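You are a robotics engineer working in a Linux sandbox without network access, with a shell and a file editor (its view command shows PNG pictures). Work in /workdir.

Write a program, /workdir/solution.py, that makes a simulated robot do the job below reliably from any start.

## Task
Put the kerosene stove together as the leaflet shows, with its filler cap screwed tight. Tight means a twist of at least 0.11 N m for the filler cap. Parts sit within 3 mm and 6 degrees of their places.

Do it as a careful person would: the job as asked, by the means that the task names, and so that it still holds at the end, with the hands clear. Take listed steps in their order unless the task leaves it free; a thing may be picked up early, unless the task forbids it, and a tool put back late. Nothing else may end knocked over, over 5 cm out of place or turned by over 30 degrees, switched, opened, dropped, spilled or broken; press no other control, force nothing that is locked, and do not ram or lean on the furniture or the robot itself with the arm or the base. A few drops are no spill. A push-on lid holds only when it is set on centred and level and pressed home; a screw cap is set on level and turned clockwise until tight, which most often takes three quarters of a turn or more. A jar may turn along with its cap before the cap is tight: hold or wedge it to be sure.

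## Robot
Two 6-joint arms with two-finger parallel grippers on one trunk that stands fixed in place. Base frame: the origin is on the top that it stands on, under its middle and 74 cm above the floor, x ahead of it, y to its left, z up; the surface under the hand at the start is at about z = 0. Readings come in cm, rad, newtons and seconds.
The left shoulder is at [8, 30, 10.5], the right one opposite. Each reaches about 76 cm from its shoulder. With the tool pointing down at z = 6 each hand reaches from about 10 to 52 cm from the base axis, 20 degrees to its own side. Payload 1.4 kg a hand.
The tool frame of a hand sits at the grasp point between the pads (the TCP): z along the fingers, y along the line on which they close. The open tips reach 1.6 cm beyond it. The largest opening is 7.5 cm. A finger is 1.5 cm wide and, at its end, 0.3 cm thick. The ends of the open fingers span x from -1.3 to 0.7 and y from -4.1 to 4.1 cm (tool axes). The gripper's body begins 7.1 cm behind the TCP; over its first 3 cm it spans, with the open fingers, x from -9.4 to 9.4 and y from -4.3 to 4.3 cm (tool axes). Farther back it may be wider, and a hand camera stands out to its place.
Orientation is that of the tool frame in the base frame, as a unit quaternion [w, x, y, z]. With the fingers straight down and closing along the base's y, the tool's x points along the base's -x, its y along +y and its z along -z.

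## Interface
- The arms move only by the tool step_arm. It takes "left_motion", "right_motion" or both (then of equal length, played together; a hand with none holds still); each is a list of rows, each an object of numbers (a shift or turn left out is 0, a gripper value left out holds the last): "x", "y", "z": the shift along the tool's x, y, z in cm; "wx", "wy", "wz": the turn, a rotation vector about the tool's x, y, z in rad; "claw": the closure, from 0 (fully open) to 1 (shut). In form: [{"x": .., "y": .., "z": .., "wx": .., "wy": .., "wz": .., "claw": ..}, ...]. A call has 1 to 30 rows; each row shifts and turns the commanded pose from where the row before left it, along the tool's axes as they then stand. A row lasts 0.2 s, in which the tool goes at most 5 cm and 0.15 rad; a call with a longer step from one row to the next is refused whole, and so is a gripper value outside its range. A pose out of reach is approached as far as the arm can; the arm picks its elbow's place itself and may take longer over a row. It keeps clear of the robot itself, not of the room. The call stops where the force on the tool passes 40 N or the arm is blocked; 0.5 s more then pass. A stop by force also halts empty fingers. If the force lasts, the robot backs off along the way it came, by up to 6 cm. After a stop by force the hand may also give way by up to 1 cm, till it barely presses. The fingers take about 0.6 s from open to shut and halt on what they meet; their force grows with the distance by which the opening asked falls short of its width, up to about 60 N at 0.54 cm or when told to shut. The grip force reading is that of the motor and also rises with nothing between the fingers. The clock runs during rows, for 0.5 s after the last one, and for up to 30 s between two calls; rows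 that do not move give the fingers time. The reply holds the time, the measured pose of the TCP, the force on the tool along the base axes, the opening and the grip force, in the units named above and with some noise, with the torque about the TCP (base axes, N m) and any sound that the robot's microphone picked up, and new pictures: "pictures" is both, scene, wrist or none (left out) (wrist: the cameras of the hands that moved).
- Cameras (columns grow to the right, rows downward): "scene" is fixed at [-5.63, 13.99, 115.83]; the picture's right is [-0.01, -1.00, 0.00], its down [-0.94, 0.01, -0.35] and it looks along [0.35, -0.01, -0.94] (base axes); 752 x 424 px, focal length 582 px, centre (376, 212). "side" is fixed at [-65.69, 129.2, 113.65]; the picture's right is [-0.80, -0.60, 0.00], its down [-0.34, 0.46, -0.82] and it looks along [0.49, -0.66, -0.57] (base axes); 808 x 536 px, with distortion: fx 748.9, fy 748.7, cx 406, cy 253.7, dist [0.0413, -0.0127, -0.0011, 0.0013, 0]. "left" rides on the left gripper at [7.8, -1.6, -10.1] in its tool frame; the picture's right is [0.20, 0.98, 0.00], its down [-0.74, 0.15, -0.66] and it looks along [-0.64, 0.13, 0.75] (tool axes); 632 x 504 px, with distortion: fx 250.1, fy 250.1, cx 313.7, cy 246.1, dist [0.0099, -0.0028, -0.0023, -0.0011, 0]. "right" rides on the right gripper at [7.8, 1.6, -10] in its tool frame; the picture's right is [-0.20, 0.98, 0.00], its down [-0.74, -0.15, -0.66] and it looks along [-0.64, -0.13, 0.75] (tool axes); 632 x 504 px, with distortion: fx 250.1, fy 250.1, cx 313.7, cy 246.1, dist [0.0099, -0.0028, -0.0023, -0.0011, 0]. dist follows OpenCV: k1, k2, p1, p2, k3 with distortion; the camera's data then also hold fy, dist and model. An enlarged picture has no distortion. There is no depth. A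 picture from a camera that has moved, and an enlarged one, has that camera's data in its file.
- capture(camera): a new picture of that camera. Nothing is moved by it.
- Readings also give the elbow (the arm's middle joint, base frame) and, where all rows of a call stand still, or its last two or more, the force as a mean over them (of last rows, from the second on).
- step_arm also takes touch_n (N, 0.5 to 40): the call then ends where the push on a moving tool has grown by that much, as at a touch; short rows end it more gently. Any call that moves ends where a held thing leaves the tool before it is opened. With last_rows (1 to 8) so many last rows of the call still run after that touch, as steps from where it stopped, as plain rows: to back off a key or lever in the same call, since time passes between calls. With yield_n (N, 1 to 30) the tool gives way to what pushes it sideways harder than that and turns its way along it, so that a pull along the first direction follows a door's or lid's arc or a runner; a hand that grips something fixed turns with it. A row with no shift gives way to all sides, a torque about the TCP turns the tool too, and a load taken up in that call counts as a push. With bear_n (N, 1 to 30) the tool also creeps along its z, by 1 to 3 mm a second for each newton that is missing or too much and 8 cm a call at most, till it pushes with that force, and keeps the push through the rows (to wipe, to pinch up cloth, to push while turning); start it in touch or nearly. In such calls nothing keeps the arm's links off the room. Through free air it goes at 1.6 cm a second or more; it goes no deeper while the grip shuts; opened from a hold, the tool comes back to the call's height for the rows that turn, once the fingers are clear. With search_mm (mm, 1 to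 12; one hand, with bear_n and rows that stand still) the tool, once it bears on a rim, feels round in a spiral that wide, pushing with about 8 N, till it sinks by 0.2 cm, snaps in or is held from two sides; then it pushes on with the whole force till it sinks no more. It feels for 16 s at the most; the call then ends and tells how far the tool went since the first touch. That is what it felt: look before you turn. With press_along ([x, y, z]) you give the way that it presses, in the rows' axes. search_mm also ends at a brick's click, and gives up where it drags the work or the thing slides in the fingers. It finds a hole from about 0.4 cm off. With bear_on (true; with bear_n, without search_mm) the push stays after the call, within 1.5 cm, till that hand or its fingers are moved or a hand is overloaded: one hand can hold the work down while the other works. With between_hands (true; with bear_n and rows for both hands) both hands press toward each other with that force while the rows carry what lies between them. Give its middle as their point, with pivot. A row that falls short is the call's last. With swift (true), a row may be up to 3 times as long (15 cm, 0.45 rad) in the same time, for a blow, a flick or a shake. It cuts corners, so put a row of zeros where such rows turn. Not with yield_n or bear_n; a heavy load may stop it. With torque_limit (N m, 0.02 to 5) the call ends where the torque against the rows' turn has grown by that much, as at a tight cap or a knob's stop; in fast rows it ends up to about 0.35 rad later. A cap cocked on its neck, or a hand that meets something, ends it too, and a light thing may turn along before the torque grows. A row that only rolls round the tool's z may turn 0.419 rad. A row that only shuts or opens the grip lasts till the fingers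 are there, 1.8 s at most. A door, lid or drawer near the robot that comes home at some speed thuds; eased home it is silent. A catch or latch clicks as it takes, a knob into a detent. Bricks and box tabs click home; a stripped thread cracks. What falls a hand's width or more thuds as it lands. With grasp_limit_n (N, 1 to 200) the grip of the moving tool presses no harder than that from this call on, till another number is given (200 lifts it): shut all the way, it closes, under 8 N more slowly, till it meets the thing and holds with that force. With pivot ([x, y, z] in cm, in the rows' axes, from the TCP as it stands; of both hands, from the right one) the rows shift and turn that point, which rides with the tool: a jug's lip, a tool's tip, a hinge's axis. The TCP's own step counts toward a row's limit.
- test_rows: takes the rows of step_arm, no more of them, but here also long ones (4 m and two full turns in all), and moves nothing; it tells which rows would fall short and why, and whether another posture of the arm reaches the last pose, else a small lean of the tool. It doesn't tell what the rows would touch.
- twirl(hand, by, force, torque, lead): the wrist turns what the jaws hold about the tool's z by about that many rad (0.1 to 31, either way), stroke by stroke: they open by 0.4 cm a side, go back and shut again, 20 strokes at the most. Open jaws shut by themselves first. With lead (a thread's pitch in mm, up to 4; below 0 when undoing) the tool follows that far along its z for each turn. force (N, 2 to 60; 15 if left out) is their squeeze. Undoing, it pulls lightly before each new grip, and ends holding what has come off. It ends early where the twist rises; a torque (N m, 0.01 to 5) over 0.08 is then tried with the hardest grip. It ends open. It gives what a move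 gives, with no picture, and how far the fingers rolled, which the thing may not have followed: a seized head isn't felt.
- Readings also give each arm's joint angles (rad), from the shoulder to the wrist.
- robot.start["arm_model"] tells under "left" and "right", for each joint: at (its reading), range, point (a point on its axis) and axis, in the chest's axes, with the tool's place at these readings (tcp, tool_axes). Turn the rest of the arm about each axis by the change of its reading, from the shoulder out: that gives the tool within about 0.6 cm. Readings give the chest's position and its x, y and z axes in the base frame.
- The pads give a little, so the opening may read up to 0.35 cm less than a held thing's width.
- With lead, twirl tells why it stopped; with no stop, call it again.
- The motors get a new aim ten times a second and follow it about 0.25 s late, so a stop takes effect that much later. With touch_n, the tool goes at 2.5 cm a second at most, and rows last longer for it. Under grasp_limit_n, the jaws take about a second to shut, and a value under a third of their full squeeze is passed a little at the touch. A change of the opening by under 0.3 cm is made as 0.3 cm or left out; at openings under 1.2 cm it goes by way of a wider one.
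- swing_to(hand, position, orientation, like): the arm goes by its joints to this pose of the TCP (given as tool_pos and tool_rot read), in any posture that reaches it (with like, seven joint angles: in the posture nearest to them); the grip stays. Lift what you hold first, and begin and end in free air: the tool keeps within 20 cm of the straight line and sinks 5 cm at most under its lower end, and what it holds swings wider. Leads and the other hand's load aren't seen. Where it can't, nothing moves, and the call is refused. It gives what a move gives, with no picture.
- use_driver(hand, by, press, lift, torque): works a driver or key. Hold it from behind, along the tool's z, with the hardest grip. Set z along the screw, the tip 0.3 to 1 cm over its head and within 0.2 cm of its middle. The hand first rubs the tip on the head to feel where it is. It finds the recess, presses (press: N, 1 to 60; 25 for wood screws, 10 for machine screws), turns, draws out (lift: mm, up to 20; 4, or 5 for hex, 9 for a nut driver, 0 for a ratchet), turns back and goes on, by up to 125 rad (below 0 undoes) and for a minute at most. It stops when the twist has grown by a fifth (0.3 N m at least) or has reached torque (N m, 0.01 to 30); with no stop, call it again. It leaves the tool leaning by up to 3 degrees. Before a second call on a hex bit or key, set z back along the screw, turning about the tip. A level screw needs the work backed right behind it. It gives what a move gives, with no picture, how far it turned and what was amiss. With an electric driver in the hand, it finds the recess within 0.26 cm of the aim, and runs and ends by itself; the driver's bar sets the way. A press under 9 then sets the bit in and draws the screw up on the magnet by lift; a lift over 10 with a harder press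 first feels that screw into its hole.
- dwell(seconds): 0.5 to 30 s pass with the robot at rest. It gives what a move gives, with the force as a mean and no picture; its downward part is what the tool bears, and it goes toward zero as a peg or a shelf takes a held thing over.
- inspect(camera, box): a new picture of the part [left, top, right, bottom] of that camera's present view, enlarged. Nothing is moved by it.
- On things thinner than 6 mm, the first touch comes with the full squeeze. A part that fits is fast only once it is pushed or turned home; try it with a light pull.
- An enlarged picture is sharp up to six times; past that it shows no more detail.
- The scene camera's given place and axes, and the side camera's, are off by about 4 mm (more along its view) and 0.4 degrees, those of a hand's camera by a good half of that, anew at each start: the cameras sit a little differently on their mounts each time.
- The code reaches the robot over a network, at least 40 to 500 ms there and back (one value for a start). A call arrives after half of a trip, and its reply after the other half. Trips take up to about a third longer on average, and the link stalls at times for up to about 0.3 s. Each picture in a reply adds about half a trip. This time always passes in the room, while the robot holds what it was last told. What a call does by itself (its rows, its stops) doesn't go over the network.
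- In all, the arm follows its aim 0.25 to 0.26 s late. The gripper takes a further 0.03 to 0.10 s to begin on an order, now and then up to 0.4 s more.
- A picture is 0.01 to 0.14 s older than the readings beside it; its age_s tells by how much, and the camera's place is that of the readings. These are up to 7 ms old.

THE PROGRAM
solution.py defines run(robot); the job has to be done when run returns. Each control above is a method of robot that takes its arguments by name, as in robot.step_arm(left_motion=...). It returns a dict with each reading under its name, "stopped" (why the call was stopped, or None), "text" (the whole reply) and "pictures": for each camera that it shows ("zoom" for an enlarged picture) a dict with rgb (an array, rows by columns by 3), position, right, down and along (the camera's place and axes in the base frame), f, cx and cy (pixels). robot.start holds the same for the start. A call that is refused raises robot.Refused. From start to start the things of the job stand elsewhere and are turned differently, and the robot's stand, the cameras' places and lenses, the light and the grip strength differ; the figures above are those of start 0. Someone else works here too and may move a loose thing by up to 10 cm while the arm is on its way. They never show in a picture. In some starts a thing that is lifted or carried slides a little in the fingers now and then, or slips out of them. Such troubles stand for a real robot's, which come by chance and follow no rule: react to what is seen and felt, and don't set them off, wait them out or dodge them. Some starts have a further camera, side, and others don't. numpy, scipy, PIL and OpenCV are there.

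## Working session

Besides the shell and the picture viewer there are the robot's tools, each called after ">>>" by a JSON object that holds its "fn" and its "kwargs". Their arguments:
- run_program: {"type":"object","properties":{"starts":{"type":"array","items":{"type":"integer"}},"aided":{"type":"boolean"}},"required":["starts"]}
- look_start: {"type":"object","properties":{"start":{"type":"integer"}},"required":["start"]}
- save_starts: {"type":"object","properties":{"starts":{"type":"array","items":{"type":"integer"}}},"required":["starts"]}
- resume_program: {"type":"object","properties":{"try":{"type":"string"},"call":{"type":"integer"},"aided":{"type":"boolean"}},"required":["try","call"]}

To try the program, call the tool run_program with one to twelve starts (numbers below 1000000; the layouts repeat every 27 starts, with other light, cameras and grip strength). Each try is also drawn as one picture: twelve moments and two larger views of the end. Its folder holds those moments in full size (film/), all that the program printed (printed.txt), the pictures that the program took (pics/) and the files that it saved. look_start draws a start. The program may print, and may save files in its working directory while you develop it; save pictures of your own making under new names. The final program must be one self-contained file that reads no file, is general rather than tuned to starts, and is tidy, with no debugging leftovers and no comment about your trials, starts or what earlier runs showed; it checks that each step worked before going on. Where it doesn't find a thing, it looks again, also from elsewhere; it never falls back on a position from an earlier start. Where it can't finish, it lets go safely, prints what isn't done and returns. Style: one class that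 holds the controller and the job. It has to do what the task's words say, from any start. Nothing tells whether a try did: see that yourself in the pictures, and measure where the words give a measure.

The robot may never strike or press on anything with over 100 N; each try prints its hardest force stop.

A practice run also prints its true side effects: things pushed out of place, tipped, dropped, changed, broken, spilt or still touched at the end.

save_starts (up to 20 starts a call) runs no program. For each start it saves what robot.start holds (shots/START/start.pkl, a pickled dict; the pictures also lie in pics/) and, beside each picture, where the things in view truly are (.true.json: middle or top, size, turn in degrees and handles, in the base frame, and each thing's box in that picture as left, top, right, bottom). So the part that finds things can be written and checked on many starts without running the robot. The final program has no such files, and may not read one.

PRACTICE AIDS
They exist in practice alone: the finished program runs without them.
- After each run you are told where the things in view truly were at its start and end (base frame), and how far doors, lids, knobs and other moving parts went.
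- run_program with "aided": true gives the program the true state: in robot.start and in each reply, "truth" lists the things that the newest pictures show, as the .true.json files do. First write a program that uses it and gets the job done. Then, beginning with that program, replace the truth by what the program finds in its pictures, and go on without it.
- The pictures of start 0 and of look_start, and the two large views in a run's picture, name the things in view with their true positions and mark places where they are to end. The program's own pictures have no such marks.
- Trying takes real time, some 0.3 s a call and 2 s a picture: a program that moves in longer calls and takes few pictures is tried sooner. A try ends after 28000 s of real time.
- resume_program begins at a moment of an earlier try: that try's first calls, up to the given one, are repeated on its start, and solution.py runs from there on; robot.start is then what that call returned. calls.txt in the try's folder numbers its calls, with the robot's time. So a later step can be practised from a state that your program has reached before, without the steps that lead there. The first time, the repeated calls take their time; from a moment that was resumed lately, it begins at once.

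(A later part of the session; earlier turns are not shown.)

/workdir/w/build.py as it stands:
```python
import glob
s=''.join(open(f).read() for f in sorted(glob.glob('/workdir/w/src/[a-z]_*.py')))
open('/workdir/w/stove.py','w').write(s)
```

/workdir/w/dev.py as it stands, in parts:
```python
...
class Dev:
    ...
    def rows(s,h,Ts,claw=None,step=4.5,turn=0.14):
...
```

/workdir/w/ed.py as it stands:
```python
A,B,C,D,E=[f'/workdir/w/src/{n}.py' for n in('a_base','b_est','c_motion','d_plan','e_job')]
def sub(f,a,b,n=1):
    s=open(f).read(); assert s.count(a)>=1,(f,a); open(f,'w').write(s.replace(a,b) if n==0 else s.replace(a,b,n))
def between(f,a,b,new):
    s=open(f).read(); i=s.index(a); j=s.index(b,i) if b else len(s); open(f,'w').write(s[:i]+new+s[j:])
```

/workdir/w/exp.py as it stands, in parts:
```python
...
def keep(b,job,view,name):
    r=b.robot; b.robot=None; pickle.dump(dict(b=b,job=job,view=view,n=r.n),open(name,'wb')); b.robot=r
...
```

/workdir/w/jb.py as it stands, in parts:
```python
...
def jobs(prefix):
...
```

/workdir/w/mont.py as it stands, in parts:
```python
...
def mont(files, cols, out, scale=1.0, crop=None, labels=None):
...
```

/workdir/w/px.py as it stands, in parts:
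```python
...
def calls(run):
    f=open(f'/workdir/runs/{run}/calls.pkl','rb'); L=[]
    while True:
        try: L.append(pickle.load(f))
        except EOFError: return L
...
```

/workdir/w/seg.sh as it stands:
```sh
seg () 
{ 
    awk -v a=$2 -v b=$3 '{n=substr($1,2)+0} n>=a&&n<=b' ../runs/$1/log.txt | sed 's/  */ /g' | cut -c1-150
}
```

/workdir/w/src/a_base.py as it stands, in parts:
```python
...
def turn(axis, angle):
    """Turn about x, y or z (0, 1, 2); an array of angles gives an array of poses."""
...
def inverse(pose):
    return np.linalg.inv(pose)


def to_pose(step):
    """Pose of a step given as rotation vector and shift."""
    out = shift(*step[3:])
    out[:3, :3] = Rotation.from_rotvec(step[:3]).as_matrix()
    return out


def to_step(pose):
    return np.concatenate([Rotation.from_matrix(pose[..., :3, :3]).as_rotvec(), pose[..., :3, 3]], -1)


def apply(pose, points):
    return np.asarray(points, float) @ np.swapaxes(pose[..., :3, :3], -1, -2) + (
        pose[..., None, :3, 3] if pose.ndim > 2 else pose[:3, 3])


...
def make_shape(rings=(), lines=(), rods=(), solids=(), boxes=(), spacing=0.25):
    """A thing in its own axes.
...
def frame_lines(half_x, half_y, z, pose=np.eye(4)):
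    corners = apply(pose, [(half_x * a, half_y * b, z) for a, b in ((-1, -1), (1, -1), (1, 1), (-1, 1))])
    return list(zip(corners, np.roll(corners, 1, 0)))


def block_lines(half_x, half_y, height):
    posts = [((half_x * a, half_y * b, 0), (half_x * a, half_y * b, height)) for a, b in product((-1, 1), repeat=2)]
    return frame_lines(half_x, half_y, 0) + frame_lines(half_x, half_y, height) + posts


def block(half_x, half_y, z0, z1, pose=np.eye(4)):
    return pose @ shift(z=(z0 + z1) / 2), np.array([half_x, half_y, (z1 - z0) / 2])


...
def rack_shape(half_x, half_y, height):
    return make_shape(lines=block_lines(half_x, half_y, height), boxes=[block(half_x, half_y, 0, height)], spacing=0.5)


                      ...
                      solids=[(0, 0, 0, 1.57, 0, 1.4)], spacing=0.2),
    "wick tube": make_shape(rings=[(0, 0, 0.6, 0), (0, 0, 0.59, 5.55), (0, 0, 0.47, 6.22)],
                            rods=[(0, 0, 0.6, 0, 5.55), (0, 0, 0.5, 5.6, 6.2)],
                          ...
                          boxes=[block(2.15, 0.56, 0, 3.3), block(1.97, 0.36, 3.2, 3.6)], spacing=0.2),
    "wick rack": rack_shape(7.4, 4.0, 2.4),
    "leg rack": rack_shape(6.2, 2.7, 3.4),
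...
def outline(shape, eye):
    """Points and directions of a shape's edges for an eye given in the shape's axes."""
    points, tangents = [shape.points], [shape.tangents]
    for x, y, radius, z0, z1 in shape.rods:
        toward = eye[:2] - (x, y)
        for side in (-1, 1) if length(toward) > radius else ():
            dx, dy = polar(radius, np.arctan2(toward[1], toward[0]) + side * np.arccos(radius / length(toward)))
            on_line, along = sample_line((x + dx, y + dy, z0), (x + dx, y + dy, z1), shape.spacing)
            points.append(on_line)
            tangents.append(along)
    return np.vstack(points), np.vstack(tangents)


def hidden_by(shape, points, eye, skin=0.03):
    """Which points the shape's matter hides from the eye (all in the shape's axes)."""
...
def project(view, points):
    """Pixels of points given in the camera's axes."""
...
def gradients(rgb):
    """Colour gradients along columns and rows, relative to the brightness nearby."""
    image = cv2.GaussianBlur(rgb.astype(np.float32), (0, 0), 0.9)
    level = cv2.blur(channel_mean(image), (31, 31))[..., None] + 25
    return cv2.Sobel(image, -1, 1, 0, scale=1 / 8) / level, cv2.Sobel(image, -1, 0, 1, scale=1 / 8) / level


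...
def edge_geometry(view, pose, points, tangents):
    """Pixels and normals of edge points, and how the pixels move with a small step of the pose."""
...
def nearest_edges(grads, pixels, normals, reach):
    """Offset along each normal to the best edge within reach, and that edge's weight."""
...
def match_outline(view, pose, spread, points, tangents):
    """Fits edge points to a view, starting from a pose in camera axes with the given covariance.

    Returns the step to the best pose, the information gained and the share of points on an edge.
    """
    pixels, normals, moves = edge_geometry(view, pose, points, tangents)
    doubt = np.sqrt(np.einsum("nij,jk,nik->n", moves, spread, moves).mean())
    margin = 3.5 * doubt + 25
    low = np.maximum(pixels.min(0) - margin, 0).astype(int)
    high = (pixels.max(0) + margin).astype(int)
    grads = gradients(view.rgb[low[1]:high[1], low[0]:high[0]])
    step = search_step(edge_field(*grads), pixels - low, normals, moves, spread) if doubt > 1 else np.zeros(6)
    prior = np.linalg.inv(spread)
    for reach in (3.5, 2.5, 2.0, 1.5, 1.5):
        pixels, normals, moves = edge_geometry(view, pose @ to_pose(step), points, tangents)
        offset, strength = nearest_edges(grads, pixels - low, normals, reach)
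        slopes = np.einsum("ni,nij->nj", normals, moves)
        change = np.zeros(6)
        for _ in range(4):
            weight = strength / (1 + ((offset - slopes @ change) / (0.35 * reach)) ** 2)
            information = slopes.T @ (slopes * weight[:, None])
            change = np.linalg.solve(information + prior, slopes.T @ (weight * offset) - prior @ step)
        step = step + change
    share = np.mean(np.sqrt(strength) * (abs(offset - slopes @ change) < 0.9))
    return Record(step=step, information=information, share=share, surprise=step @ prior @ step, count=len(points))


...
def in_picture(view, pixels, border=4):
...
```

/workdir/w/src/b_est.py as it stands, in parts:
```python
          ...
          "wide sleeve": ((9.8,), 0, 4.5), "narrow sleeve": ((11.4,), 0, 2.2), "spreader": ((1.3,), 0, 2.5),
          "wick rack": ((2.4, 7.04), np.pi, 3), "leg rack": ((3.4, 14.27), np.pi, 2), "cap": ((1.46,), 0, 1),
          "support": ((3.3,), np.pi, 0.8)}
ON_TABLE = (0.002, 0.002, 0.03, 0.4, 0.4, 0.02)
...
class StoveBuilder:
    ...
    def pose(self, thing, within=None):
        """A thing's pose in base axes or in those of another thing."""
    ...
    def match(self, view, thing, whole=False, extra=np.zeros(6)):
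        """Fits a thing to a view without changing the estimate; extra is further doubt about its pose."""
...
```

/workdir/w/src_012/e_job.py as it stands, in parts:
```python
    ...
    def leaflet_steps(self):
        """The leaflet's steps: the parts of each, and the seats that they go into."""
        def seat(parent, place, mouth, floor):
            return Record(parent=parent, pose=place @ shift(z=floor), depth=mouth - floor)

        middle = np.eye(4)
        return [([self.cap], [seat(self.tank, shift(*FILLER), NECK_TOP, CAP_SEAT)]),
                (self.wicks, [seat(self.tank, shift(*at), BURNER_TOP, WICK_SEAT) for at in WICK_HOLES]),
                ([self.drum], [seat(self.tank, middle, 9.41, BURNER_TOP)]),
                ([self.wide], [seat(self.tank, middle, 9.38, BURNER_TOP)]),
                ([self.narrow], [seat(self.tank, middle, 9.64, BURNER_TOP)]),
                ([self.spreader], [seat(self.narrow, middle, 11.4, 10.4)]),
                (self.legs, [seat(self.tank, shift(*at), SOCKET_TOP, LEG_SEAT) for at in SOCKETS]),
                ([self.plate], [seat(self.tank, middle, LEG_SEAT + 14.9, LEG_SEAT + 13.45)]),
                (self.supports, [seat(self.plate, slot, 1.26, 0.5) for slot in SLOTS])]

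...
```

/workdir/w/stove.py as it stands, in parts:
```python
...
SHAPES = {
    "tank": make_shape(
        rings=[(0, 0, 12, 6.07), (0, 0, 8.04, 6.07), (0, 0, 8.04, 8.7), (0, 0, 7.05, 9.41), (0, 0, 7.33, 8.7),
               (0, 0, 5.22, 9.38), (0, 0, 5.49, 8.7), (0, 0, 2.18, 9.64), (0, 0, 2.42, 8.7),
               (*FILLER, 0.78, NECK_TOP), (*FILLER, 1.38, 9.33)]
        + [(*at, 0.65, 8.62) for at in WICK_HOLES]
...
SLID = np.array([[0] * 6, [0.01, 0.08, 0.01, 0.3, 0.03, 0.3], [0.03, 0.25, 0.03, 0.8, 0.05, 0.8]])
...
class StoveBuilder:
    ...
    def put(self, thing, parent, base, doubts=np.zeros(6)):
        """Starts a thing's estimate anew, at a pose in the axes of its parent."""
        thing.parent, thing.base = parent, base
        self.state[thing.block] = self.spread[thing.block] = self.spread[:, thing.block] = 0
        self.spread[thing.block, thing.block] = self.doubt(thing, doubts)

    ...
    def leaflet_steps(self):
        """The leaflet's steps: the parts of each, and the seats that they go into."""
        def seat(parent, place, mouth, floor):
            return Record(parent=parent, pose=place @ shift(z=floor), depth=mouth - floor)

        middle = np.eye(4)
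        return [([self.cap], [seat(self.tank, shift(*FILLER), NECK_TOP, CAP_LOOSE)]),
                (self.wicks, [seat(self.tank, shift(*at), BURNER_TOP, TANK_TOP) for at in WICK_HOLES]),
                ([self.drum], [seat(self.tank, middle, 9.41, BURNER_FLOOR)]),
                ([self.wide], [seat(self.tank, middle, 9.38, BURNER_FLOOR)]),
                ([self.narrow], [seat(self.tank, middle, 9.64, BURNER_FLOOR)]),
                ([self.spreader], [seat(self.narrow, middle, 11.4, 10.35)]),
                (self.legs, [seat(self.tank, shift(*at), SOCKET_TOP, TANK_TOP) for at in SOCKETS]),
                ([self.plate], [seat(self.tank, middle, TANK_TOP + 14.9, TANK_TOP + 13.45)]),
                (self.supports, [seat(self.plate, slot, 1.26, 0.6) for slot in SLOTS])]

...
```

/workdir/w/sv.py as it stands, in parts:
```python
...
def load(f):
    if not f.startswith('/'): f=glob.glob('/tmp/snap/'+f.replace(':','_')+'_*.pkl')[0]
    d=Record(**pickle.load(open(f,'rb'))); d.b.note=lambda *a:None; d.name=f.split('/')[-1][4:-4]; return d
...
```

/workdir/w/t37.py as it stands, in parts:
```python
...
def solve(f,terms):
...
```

```bash
cd /workdir/w; grep -v "  see" ../runs/016_start2/log.txt | cut -c1-160; python3 - <<'EOF'
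from sv import *
ds=[load(f'/workdir/runs/016_start2/{n}.pkl') for n in ('own_top','own_tip','whole0','other0','other1','other2')]
mont([np.ascontiguousarray(d.view.rgb[...,::-1]) for d in ds],3,'/tmp/m.png',labels=['top','tip','w0','o0','o1','o2'])
print([d.view.rgb.shape for d in ds],[d.view.focal for d in ds])
EOF
```

```text
cpu 0.1298188 [-0.88032585  0.50573837  1.27659097  0.39746718  0.48493245  1.36428865]
[ 6.66683589 20.33368738 11.86205507] [-9.49035322  5.33779374 12.52378876]
cpu 0.11848901999999994 [-1.42054185  0.32683552  1.76245724  0.25051297 -0.53807547  1.302258  ]
[-14.13646346  22.31890394  10.74481798] [-9.49035322  5.33779374 12.52378876]
cpu 0.11680965999999993 [-0.63996461  0.85865787  0.91194717  0.32071011  1.17838124  1.47636656]
[18.13450651 17.41919929  7.48618447] [-9.49035322  5.33779374 12.52378876]
cpu 3.06715677
[(504, 632, 3), (504, 632, 3), (504, 632, 3), (504, 632, 3), (504, 632, 3), (504, 632, 3)] [array([1502.9, 1502.9]), array([1508.2, 1508.2]), array([250.1, 250.1]), array([1510.3, 1510.3]), array([1509.4, 1509.4]), array([1508.9, 1508.9])]
```

View /tmp/m.png

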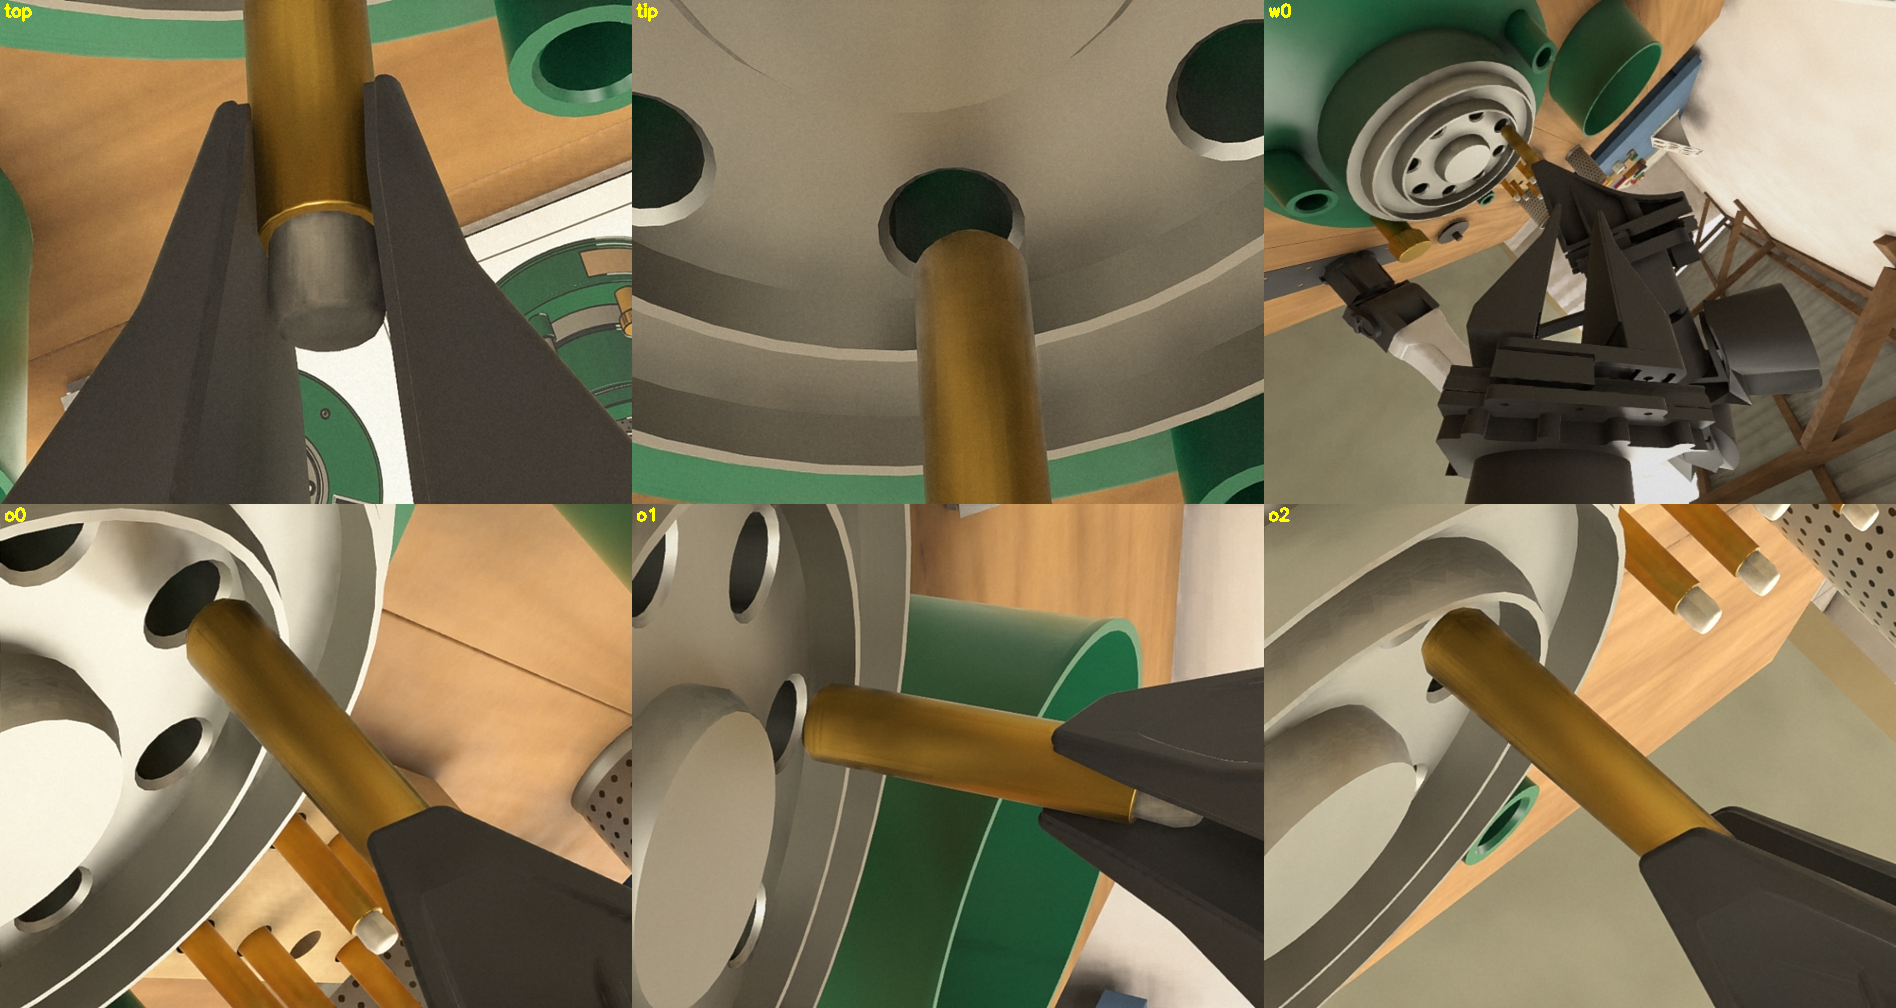

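```bash
cd /workdir/w; cat > t48.py <<'EOF'
from sv import *
ds={n:load(f'/workdir/runs/016_start2/{n}.pkl') for n in ('own_top','own_tip','other0','other1','other2')}
shape=make_shape(rings=[(0,0,0.5,0)],rods=[(0,0,0.6,0.2,5.3)],solids=[(0,0,0,0.6,0.15,5.45),(0,0,0,.5,0,6.2)],spacing=0.15)
# camera poses relative to the tank
V=[]
for n,d in ds.items():
    b=d.b
    if n.startswith('other'): print(n,b.see(d.view,b.tank,0.3))
    V.append((n,d.view,b.pose(b.tank,d.view.camera)))
d=ds['own_tip']; T=d.b.pose(d.job.thing,d.b.tank); arm=d.job.arm
T=inverse(d.b.pose(d.b.tank))@d.b.pose(arm.hand)@d.job.thing.base
def pts(view,C,T,shape):
    eye=inverse(C@T)[:3,3]; P,G=outline(shape,eye); k=~hidden_by(shape,P,eye)&in_picture(view,project(view,apply(C@T,P))); return P[k],G[k]
GR=[gradients(cv2.GaussianBlur(v.rgb,(0,0),1.0)) for _,v,_ in V]
for reach in (20,12,8,5,4,3,3):
    H=np.eye(6)*10; g=np.zeros(6)
    for (n,view,C),gr in zip(V,GR):
        P,G=pts(view,C,T,shape)
        if not len(P): continue
        px,no,mv=edge_geometry(view,C@T,P,G); off,st=nearest_edges(gr,px,no,reach); J=np.einsum('ni,nij->nj',no,mv); w=st/(1+(off/(.5*reach))**2)
        H+=J.T@(J*w[:,None]); g+=J.T@(w*off)
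    H[2,2]+=1e6; T=T@to_pose(np.linalg.solve(H,g))
print(to_step(inverse(inverse(d.b.pose(d.b.tank))@d.b.pose(arm.hand)@d.job.thing.base)@T)*10)
print('middle',apply(d.b.pose(d.b.tank)@T,(0,0,3.15)))
ims=[]
for (n,view,C),gr in zip(V,GR):
    for z,rings in ((0.1,[(.5,0),(.6,.15)]),(5.8,[(.6,5.4),(.52,5.5),(.52,6.15),(.42,6.3)])):
        c=project(view,apply(C@T,(0,0,z)))
        if not (0<c[0]<632 and 0<c[1]<504) or (z>1 and n in('other0','other2')): continue
        h=95; k=250/h; M=np.array([[k,0,250-k*c[0]],[0,k,250-k*c[1]]]); im=cv2.warpAffine(np.ascontiguousarray(view.rgb[...,::-1]),M,(500,500),flags=cv2.INTER_CUBIC); im=(255*(im/255)**.7).astype(np.uint8)
        for (r,zz),col in zip(rings,((0,0,255),(0,255,0),(255,0,0),(255,255,0))):
            a=np.linspace(0,6.283,40); 
            for p in (project(view,apply(C@T,np.c_[r*np.cos(a),r*np.sin(a),zz+0*a]))-c)*k+250: cv2.circle(im,(int(p[0]*8),int(p[1]*8)),10,col,-1,cv2.LINE_AA,3)
        ims.append(im)
mont(ims,3,'/tmp/m.png')
EOF
python3 t48.py
```

```text
other0 True
other1 True
other2 True
[-0.01  -0.018  0.     0.619  0.06  -0.301]
middle [ 38.802 -26.083  12.412]
```

View /tmp/m.png

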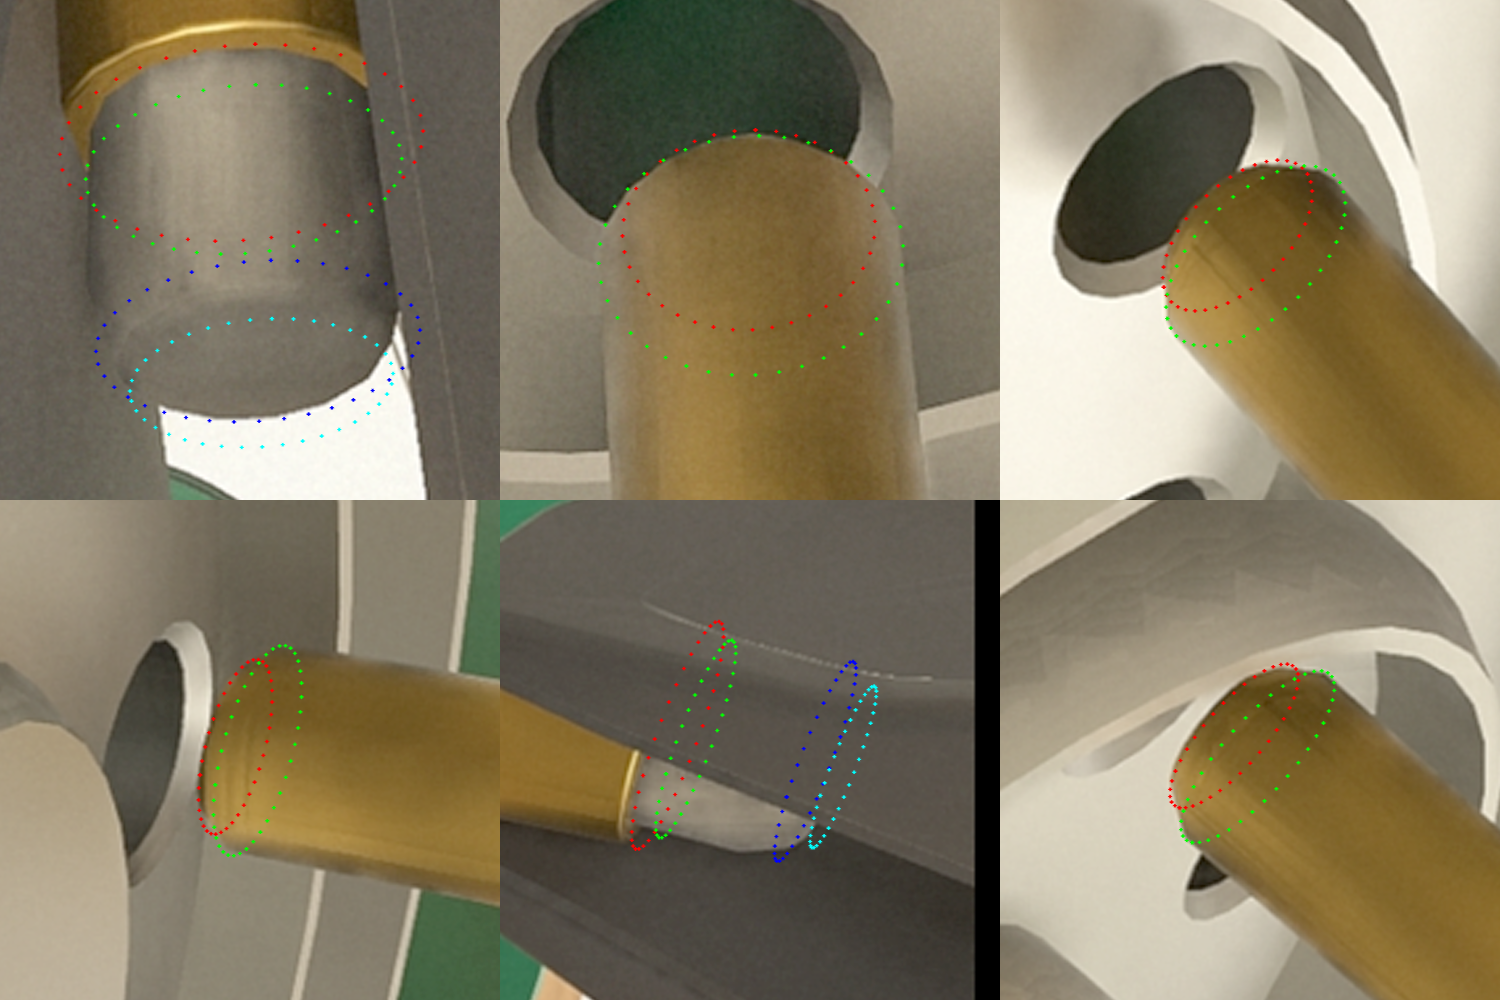

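```bash
cd /workdir/w; python3 - <<'EOF'
from ed import *
between(A,'''    "wick tube": make_shape''','''    "wick rack"''','''    "wick tube": make_shape(rings=[(0, 0, 0.55, 0.07), (0, 0, 0.59, 5.33), (0, 0, 0.43, 6.22)],
                            rods=[(0, 0, 0.6, 0.15, 5.3), (0, 0, 0.5, 5.4, 6.05)],
                            solids=[(0, 0, 0, 0.6, 0.15, 5.33), (0, 0, 0, 0.5, 0, 6.2)], spacing=0.15),
    "leg": make_shape(rings=[(0, 0, 0.66, 0.1), (0, 0, 0.7, 13.45), (0, 0, 0.4, 13.45)],
                      rods=[(0, 0, 0.7, 0.15, 13.45), (0, 0, 0.4, 13.45, 14.3)],
                      solids=[(0, 0, 0, 0.7, 0.15, 13.45), (0, 0, 0, 0.38, 0, 14.7)], spacing=0.2),
    "support": make_shape(lines=block_lines(2.15, 0.56, 0.15, 3.45) + frame_lines(1.97, 0.36, 3.75),
                          boxes=[block(2.15, 0.56, 0.15, 3.45), block(1.97, 0.36, 0, 3.75)], spacing=0.2),
''')
between(A,'def block_lines','def block(','''def block_lines(half_x, half_y, z0, z1):
    posts = [((half_x * a, half_y * b, z0), (half_x * a, half_y * b, z1)) for a, b in product((-1, 1), repeat=2)]
    return frame_lines(half_x, half_y, z0) + frame_lines(half_x, half_y, z1) + posts


''')
sub(A,'block_lines(half_x, half_y, height), boxes','block_lines(half_x, half_y, 0, height), boxes')
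sub(A,'(x + dx, y + dy, z1), shape.spacing)','(x + dx, y + dy, z1), 2 * shape.spacing)')
sub(B,'"support": ((3.3,)','"support": ((3.45,)')
sub(B,'(2.4, 7.04)','(2.4, 7.04)')
sub(E,'seat(self.plate, slot, 1.26, 0.6)','seat(self.plate, slot, 1.26, 0.5)')
EOF
python3 build.py; cat > t49.py <<'EOF'
"""first looks at held parts with the current shapes"""
from sv import *
from jb import jobs
kind=sys.argv[1]; rows=[]
J=[j for j in jobs('014') if j['kind'].startswith(kind) and j['held']]
for j in J:
  out=[]
  for h in j['held'][:2]:
    try: d=load(f"014_start{j['s']}:{h[0]}")
    except IndexError: continue
    b=d.b; t=d.job.thing
    if not out:
        b.state,b.spread=d.before; keep=b.state[t.block].copy(),b.spread[t.block,t.block].copy()
        if abs(keep[0]).max()>1e-3: break
    else:
        b.state,b.spread=d.before; b.put(t,t.parent,t.base); b.spread[t.block,t.block]=keep[1]
    t.shape=SHAPES[t.kind]; fits=[b.match(d.view,t,False,e) for e in SLID]
    if not fits[0].shown: continue
    T=inverse(t.base)  # tool in thing axes
    yaw=np.arctan2(T[1,1],T[0,1])-np.pi/2
    f=lambda s:(turn(2,-yaw)[:3,:3]@s[3:]*10)
    out.append([(x.share,*f(x.step),x.surprise) for x in fits])
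  if len(out)==2:
    rows.append(out)
    o=np.array(out)
    if (o[:,1:,0].max(1)-o[:,0,0]).max()>0.07 or len(sys.argv)>2: print(j['s'],j['n'],j['tilt'],' | '.join('  '.join(f'{x[0]:.2f}({x[1]:.0f},{x[3]:.0f})' for x in v) for v in o))
R=np.array(rows); print(len(R))
for v in (0,1):
    for k in (0,1,2): print('view',v,'rank',k,'median',np.median(R[:,v,k],0).round(2),'p10/90 x',np.percentile(R[:,v,k,1],[10,90]).round(1),'z',np.percentile(R[:,v,k,3],[10,90]).round(1),'share p10',np.percentile(R[:,v,k,0],10).round(2))
EOF
python3 t49.py wick > /tmp/o1 & (python3 t49.py leg; python3 t49.py support 1) ; wait; cat /tmp/o1
```

```text
4 339 0.65 0.79(-0,-0)  1.00(2,-3)  1.00(2,-3) | 0.64(-0,-0)  0.87(1,-2)  0.79(2,-7)
5 308 0.85 0.74(2,-0)  0.83(6,-0)  0.83(7,-0) | 0.85(2,0)  0.80(2,0)  0.83(2,-0)
5 325 0.65 0.87(0,0)  0.64(-12,-0)  0.72(-12,-1) | 0.87(1,-0)  0.94(2,-2)  0.89(2,-6)
7 357 0.5 0.83(1,-0)  0.67(-10,-2)  0.76(-9,-4) | 0.78(0,-0)  0.83(2,-2)  0.87(6,-8)
13 412 0.85 0.86(2,-0)  0.89(7,0)  0.77(7,-2) | 0.76(2,0)  0.86(8,0)  0.78(25,8)
13 454 0.85 0.78(0,-1)  0.90(3,-1)  0.90(4,-1) | 0.92(3,1)  0.90(3,1)  0.80(3,2)
14 387 0.5 0.93(2,-0)  0.93(3,-2)  0.95(4,-3) | 0.84(2,-0)  0.92(4,-3)  0.92(5,-5)
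16 353 0.65 0.78(1,-0)  0.83(2,-2)  0.87(2,-2) | 0.63(0,-0)  0.88(3,-3)  0.84(3,-13)
26 514 0.85 0.68(1,-0)  0.79(3,-0)  0.83(3,-0) | 0.82(-1,-0)  0.91(0,-1)  0.86(1,-2)
23
view 0 rank 0 median [ 0.85  0.84  0.1  -0.    0.79] p10/90 x [-0.1  2.2] z [-0.4  0.2] share p10 0.7
view 0 rank 1 median [ 0.83  1.59  0.22 -0.91  0.93] p10/90 x [-10.3   5.8] z [-2.2  0.3] share p10 0.63
view 0 rank 2 median [ 0.83  2.15  0.27 -1.17  0.65] p10/90 x [-9.8  7.6] z [-3.4  0.2] share p10 0.67
view 1 rank 0 median [ 0.87  0.56  0.11 -0.06  0.69] p10/90 x [-0.4  2.2] z [-0.2  0.2] share p10 0.72
view 1 rank 1 median [ 0.89  1.2   0.13 -1.13  0.94] p10/90 x [-0.6  4.1] z [-2.9  0.6] share p10 0.81
view 1 rank 2 median [ 0.88  1.7   0.16 -2.06  0.51] p10/90 x [-1.   5.7] z [-7.8  1.9] share p10 0.79
4 412 0.65 0.72(0,1)  0.73(-0,1)  0.75(-1,1) | 0.79(-0,1)  0.80(-1,1)  0.83(-1,1)
4 434 0.5 0.88(-0,-1)  0.89(-0,-0)  0.87(-1,-0) | 0.82(-0,-0)  0.82(-0,-0)  0.45(-7,-2)
4 453 0.65 0.62(-0,-1)  0.69(-2,-1)  0.79(1,10) | 0.69(-1,-1)  0.83(-3,0)  0.79(-7,1)
5 392 0.65 0.70(-0,-1)  0.71(-0,-2)  0.83(1,-4) | 0.79(-0,-1)  0.85(-1,-1)  0.84(-1,-1)
5 440 0.85 0.76(-1,-3)  0.82(-4,-3)  0.89(-4,-3) | 0.66(-3,-3)  0.66(-4,-3)  0.63(-4,-3)
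5 514 0.85 0.74(0,-1)  0.79(1,-2)  0.72(2,-7) | 0.57(0,-1)  0.85(5,-4)  0.76(6,-9)
5 547 0.85 0.78(-1,-1)  0.80(-0,-1)  0.82(1,-1) | 0.81(-1,-2)  0.81(-1,-2)  0.79(-1,-2)
13 516 0.65 0.66(-0,-1)  0.64(-1,-1)  0.66(2,8) | 0.75(-1,-1)  0.76(-2,-0)  0.77(-3,-0)
13 560 0.85 0.81(1,2)  0.81(1,2)  0.91(1,2) | 0.79(-0,-1)  0.78(-0,-1)  0.67(-8,0)
14 442 0.65 0.81(-1,-1)  0.82(-3,-1)  0.69(-6,2) | 0.74(-0,-1)  0.71(-3,-1)  0.73(-0,-1)
14 461 0.65 0.77(-1,0)  0.77(-1,0)  0.79(-1,0) | 0.91(-1,0)  0.90(-1,0)  0.89(-1,0)
14 647 -0.15 0.88(2,0)  0.91(2,-0)  0.91(2,-0) | 0.87(2,0)  0.84(1,1)  0.84(1,2)
14 666 0.85 0.82(-1,-2)  0.81(-2,-2)  0.81(-2,-2) | 0.84(-2,-2)  0.81(-2,-2)  0.83(-2,-2)
16 418 0.85 0.64(-0,-1)  0.89(-2,-4)  0.85(-3,-4) | 0.25(0,0)  0.87(-4,-8)  0.86(-4,-8)
16 544 0.65 0.47(-0,-0)  0.49(-1,-1)  0.83(-0,3) | 0.52(-0,-2)  0.61(-6,-2)  0.70(-6,-3)
26 601 0.85 0.59(-0,-1)  0.81(3,-4)  0.81(4,-4) | 0.77(-0,-4)  0.76(3,-4)  0.76(4,-4)
26 622 0.5 0.56(-1,-2)  0.67(-1,-3)  0.73(-0,-3) | 0.67(-1,-2)  0.83(-6,-3)  0.77(-6,-1)
17
view 0 rank 0 median [ 0.74 -0.29 -0.16 -0.86  6.27] p10/90 x [-1.   0.4] z [-1.8  0.4] share p10 0.57
view 0 rank 1 median [ 0.8  -0.51 -0.15 -1.22  1.31] p10/90 x [-2.7  1.7] z [-3.4  0.5] share p10 0.65
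view 0 rank 2 median [ 0.81 -0.33 -0.16 -0.22  1.  ] p10/90 x [-2.9  2.2] z [-3.9  5.1] share p10 0.71
view 1 rank 0 median [ 0.77 -0.38 -0.23 -1.12  8.53] p10/90 x [-1.6  0.1] z [-2.5  0.3] share p10 0.55
view 1 rank 1 median [ 0.81 -1.09 -0.24 -1.31  2.5 ] p10/90 x [-4.5  2.3] z [-3.9  0.7] share p10 0.69
view 1 rank 2 median [ 0.77 -2.15 -0.25 -1.21  1.55] p10/90 x [-7.5  2.2] z [-5.5  0.9] share p10 0.65
0 91 0.5 0.83(1,0)  0.83(1,-0)  0.83(2,-1) | 0.62(0,0)  0.62(1,-0)  0.75(1,-1)
0 111 0.5 0.81(-1,-1)  0.92(-0,-2)  0.89(0,-3) | 0.58(-2,-2)  0.72(-0,-3)  0.75(-0,-3)
0 157 0.65 0.74(-0,-1)  0.85(-0,-1)  0.87(0,-2) | 0.65(-1,-1)  0.74(-1,-1)  0.81(-1,-1)
0 196 0.65 0.73(-0,0)  0.73(-1,0)  0.73(-0,-0) | 0.64(-1,0)  0.60(-7,0)  0.73(-7,-0)
0 214 0.65 0.68(-1,-0)  0.74(-1,-0)  0.68(-1,-0) | 0.56(-1,-0)  0.68(-2,-0)  0.66(-2,-0)
0 232 0.85 0.61(-1,0)  0.73(-3,1)  0.73(-3,1) | 0.68(-1,1)  0.78(-2,1)  0.78(-2,1)
1 116 0.5 0.75(-1,-0)  0.75(-1,-0)  0.80(-0,-1) | 0.61(-2,0)  0.73(-2,-0)  0.73(11,-11)
1 178 0.5 0.70(2,1)  0.77(2,1)  0.79(3,0) | 0.58(1,1)  0.65(2,1)  0.67(2,0)
1 230 0.5 0.76(1,0)  0.82(0,1)  0.84(2,-1) | 0.80(1,0)  0.81(1,-1)  0.81(2,-1)
1 247 0.65 0.72(-1,-0)  0.78(-1,-0)  0.75(-1,-0) | 0.51(-1,0)  0.67(0,-1)  0.71(0,-1)
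2 373 0.35 0.48(0,0)  0.76(4,0)  0.64(13,-1) | 0.64(3,0)  0.72(5,-1)  0.77(5,-1)
2 414 0.5 0.65(-0,-0)  0.75(-4,-1)  0.72(7,-11) | 0.50(-3,-1)  0.67(-3,-2)  0.67(-3,-2)
3 87 0.5 0.51(-1,-1)  0.73(0,-3)  0.71(1,-4) | 0.57(-1,-2)  0.72(0,-4)  0.57(5,-5)
3 105 0.5 0.71(2,1)  0.83(1,1)  0.83(2,1) | 0.64(0,2)  0.66(1,1)  0.73(1,1)
3 164 0.65 0.67(1,1)  0.81(0,2)  0.81(0,2) | 0.59(1,1)  0.68(-1,2)  0.68(-1,2)
3 183 0.65 0.58(0,0)  0.80(-6,-4)  0.75(-6,-4) | 0.51(-1,1)  0.66(-7,-3)  0.59(-7,-3)
3 203 0.5 0.61(-0,0)  0.69(-0,-0)  0.71(-0,-1) | 0.54(-1,0)  0.67(-0,-1)  0.69(1,-1)
3 224 0.65 0.80(-1,-0)  0.76(-2,0)  0.75(-2,0) | 0.57(-2,-0)  0.66(-2,0)  0.66(-3,0)
3 251 0.85 0.76(-0,0)  0.90(-2,1)  0.90(-2,1) | 0.75(0,1)  0.78(-0,1)  0.78(-0,1)
4 80 0.5 0.79(0,1)  0.79(0,1)  0.67(-2,10) | 0.61(-0,1)  0.71(-0,0)  0.68(0,0)
4 137 0.5 0.67(-1,-1)  0.78(-0,-2)  0.78(0,-3) | 0.55(-1,-1)  0.67(-0,-2)  0.71(-0,-2)
4 160 0.35 0.63(2,1)  0.76(1,2)  0.25(-14,-2) | 0.64(1,2)  0.52(-8,3)  0.83(1,2)
4 205 0.5 0.54(-1,-0)  0.57(-1,-0)  0.13(41,6) | 0.63(-1,-0)  0.71(-1,-1)  0.78(-0,-1)
4 244 0.85 0.71(-1,-0)  0.88(-3,1)  0.90(-3,1) | 0.77(-2,0)  0.89(-2,1)  0.89(-2,1)
5 81 0.35 0.86(-0,-0)  0.86(0,-1)  0.18(34,6) | 0.68(-1,-0)  0.76(-0,-1)  0.79(0,-1)
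5 143 0.35 0.72(0,0)  0.80(0,0)  0.78(1,-1) | 0.80(-0,0)  0.57(-7,0)  0.66(-7,-1)
5 166 0.35 0.89(-0,0)  0.81(-1,-0)  0.57(2,12) | 0.86(-1,0)  0.90(-0,-0)  0.93(-0,-0)
6 81 0.5 0.33(1,1)  0.79(5,1)  0.85(6,-0) | 0.53(3,2)  0.43(-3,2)  0.69(5,0)
6 153 0.65 0.78(1,1)  0.75(3,0)  0.75(3,-0) | 0.70(1,0)  0.80(1,0)  0.84(1,0)
6 311 0.5 0.74(-1,0)  0.76(-2,0)  0.79(-2,0) | 0.68(-2,0)  0.76(-3,1)  0.77(-3,0)
6 340 0.5 0.66(1,1)  0.79(0,1)  0.74(1,0) | 0.59(0,1)  0.61(0,1)  0.62(0,0)
7 85 0.35 0.55(1,-0)  0.68(4,-2)  0.11(43,2) | 0.55(2,-0)  0.64(4,-2)  0.74(4,-3)
7 117 0.5 0.74(1,-0)  0.82(2,-1)  0.79(3,-2) | 0.63(1,-1)  0.74(2,-2)  0.77(2,-2)
7 199 0.35 0.59(-2,-1)  0.72(-1,-2)  0.72(-0,-3) | 0.67(-1,-2)  0.79(-1,-2)  0.79(-1,-3)
7 225 0.35 0.68(-0,-0)  0.66(0,-1)  0.68(1,-2) | 0.76(-0,-0)  0.88(1,-2)  0.78(0,-1)
13 91 0.5 0.79(1,1)  0.90(1,1)  0.87(2,0) | 0.56(1,1)  0.62(3,1)  0.72(5,0)
13 121 0.5 0.71(1,1)  0.84(1,1)  0.84(1,1) | 0.61(1,1)  0.60(1,1)  0.67(1,1)
13 150 0.5 0.69(1,1)  0.81(1,1)  0.27(41,-2) | 0.71(0,1)  0.66(1,1)  0.48(-4,2)
13 225 0.35 0.74(1,0)  0.71(1,0)  0.46(-8,10) | 0.63(0,0)  0.85(1,-1)  0.85(2,-2)
13 288 0.35 0.72(0,0)  0.78(-1,-0)  0.78(1,-2) | 0.65(-0,0)  0.72(0,-0)  0.82(1,-1)
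14 84 0.35 0.84(1,0)  0.79(1,0)  0.63(2,9) | 0.69(0,0)  0.74(1,-0)  0.79(1,-1)
14 105 0.5 0.63(2,1)  0.92(2,3)  0.74(3,2) | 0.61(2,2)  0.76(1,2)  0.77(2,2)
14 159 0.35 0.72(1,1)  0.78(1,1)  0.09(30,5) | 0.70(0,1)  0.80(0,1)  0.80(1,0)
14 176 0.35 0.75(0,0)  0.75(0,0)  0.72(1,-1) | 0.79(-0,0)  0.92(0,-0)  0.92(1,-1)
14 216 0.5 0.73(-1,-1)  0.76(0,-2)  0.76(0,-2) | 0.67(-1,-1)  0.56(-8,-1)  0.82(0,-2)
14 237 0.65 0.82(-1,-0)  0.90(-2,-0)  0.92(-2,-0) | 0.70(-0,1)  0.70(1,-1)  0.72(1,-1)
16 91 0.5 0.66(1,1)  0.76(1,1)  0.73(2,-0) | 0.56(-0,1)  0.55(-0,1)  0.61(0,0)
16 160 0.35 0.86(0,0)  0.83(0,0)  0.89(1,-1) | 0.61(-0,0)  0.73(0,-1)  0.78(1,-1)
26 261 0.5 0.54(1,0)  0.70(-0,2)  0.51(2,12) | 0.52(1,1)  0.68(-1,3)  0.49(-14,2)
26 292 0.65 0.64(-0,0)  0.71(-1,0)  0.71(-2,0) | 0.56(-2,0)  0.75(-2,0)  0.75(-2,0)
26 315 0.85 0.73(-0,-0)  0.84(-3,1)  0.84(-3,1) | 0.70(-1,1)  0.60(-3,1)  0.62(-3,1)
26 332 0.65 0.70(-1,-1)  0.77(-3,1)  0.77(-3,1) | 0.63(-1,1)  0.78(-3,1)  0.76(-4,1)
95
view 0 rank 0 median [0.72 0.05 0.04 0.17 1.03] p10/90 x [-1.   1.3] z [-0.5  0.7] share p10 0.58
view 0 rank 1 median [0.77 0.17 0.04 0.13 0.49] p10/90 x [-1.9  1.2] z [-1.5  1.2] share p10 0.67
view 0 rank 2 median [ 0.73  0.94 -0.07  0.02  0.47] p10/90 x [-2.9  9.8] z [-2.2 10.6] share p10 0.26
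view 1 rank 0 median [ 0.67 -0.41  0.02  0.38  2.05] p10/90 x [-1.6  0.9] z [-0.8  1.1] share p10 0.56
view 1 rank 1 median [ 0.68 -0.28 -0.05 -0.01  0.98] p10/90 x [-7.3  1.3] z [-1.6  1.3] share p10 0.55
view 1 rank 2 median [ 0.72  0.01 -0.04 -0.61  0.54] p10/90 x [-6.3  1.9] z [-2.4  1. ] share p10 0.58
```

```bash
cd /workdir/w; . ./seg.sh; grep -A30 Traceback ../runs/014_start16/log.txt | grep -v "^ *[~^]*$" | tail -12 | cut -c1-170; seg 014_start16 652 657 | grep -v "  see\|see "; seg 014_start13 536 548 | grep -v " see \|check\|miss"; seg 014_start26 468 490 | grep -v " see \|check\|miss"; python3 - <<'EOF'
from px import *
for run,n in (('014_start13',544),('014_start26',476)):
    L=calls(run)
    for i in range(n-3,n+1):
        r=L[i][2]; k=[x for x in L[i][1] if 'motion' in x]
        if k: h=k[0][:-7]; print(i,len(L[i][1][k[0]]),r['t'],r[h+'_tool_pos'],r[h+'_grip_width'],r['stopped'])
EOF
```

```text
  File "/workdir/w/stove.py", line 1715, in recover
    self.park(arm)
  File "/workdir/w/stove.py", line 1225, in park
    self.travel(arm, PARKED[arm.side] + self.offsets(arm))
  File "/workdir/w/stove.py", line 1221, in travel
    self.move(arm, self.readings_for(arm, stops)[:, None], opening=opening)
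  File "/workdir/w/stove.py", line 1180, in move
    self.order("step_arm", **{arm.side + "_motion": list(part)}, **options)
  File "/workdir/w/stove.py", line 1140, in order
    raise Stopped(stopped)
stove.Stopped: out of reach
cpu 53.118253804
[652] seated [-0.27 0.02 0.08 0.14 -0.46 0.93] felt 4.0 True
[652] ===== support left 11.13 tilt 0.35 w 1.12 t 796.6 RELAY [24. 6.]
[655] miss [-0.1 0.09 0.09 -1.11 -1.58 0.52]
[656] TEXT step_arm left hand out of reach, approached as far as the arm can: row 1 (row 1: the arm would meet the robot's body; short by 0.3 cm and 0
[656] TROUBLE out of reach
[536] seated [ 0.02 -0.2 -0.09 -1.92 -0.5 3.15] felt 0.55 True
[536] ===== support left 6.06 tilt 0.85 w 4.3 t 715.6 
[542] width 4.31 57.8 astray [-0.03 0.02 0.06 -1.01 0.05 -0.21]
[543] lifted 1.5 1.84 4.31
[544] TEXT step_arm stopped in row 5 (left hand): the held thing left the tool; the commanded pose is now the measured one
[544] TROUBLE stopped in row 5 (left hand): the held thing left the tool; the commanded pose is now the measured one
[474] width 1.46 50.8 astray [ 0.12 -0.01 -0.05 -0.55 -0.45 0.74]
[475] lifted 1.5 2.29 1.46
[476] TEXT step_arm stopped in row 4 (left hand): the held thing left the tool; the commanded pose is now the measured one
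[476] TROUBLE stopped in row 4 (left hand): the held thing left the tool; the commanded pose is now the measured one
541 4 724.5 [18.43, 46.97, 4.54] 6.17 None
542 1 726.0 [18.43, 46.96, 4.47] 4.31 None
543 3 727.2 [18.66, 47.05, 6.41] 4.31 None
544 22 729.3 [33.17, 47.62, 13.06] 0.0 stopped in row 5 (left hand): the held thing left the tool; the commanded pose is now the measured one
473 1 687.1 [9.2, -15.19, 4.58] 3.39 None
474 1 688.2 [9.19, -15.24, 4.6] 1.46 None
475 3 689.5 [9.21, -15.51, 6.93] 1.46 None
476 22 691.1 [18.85, -14.54, 14.78] 0.0 stopped in row 4 (left hand): the held thing left the tool; the commanded pose is now the measured one
```

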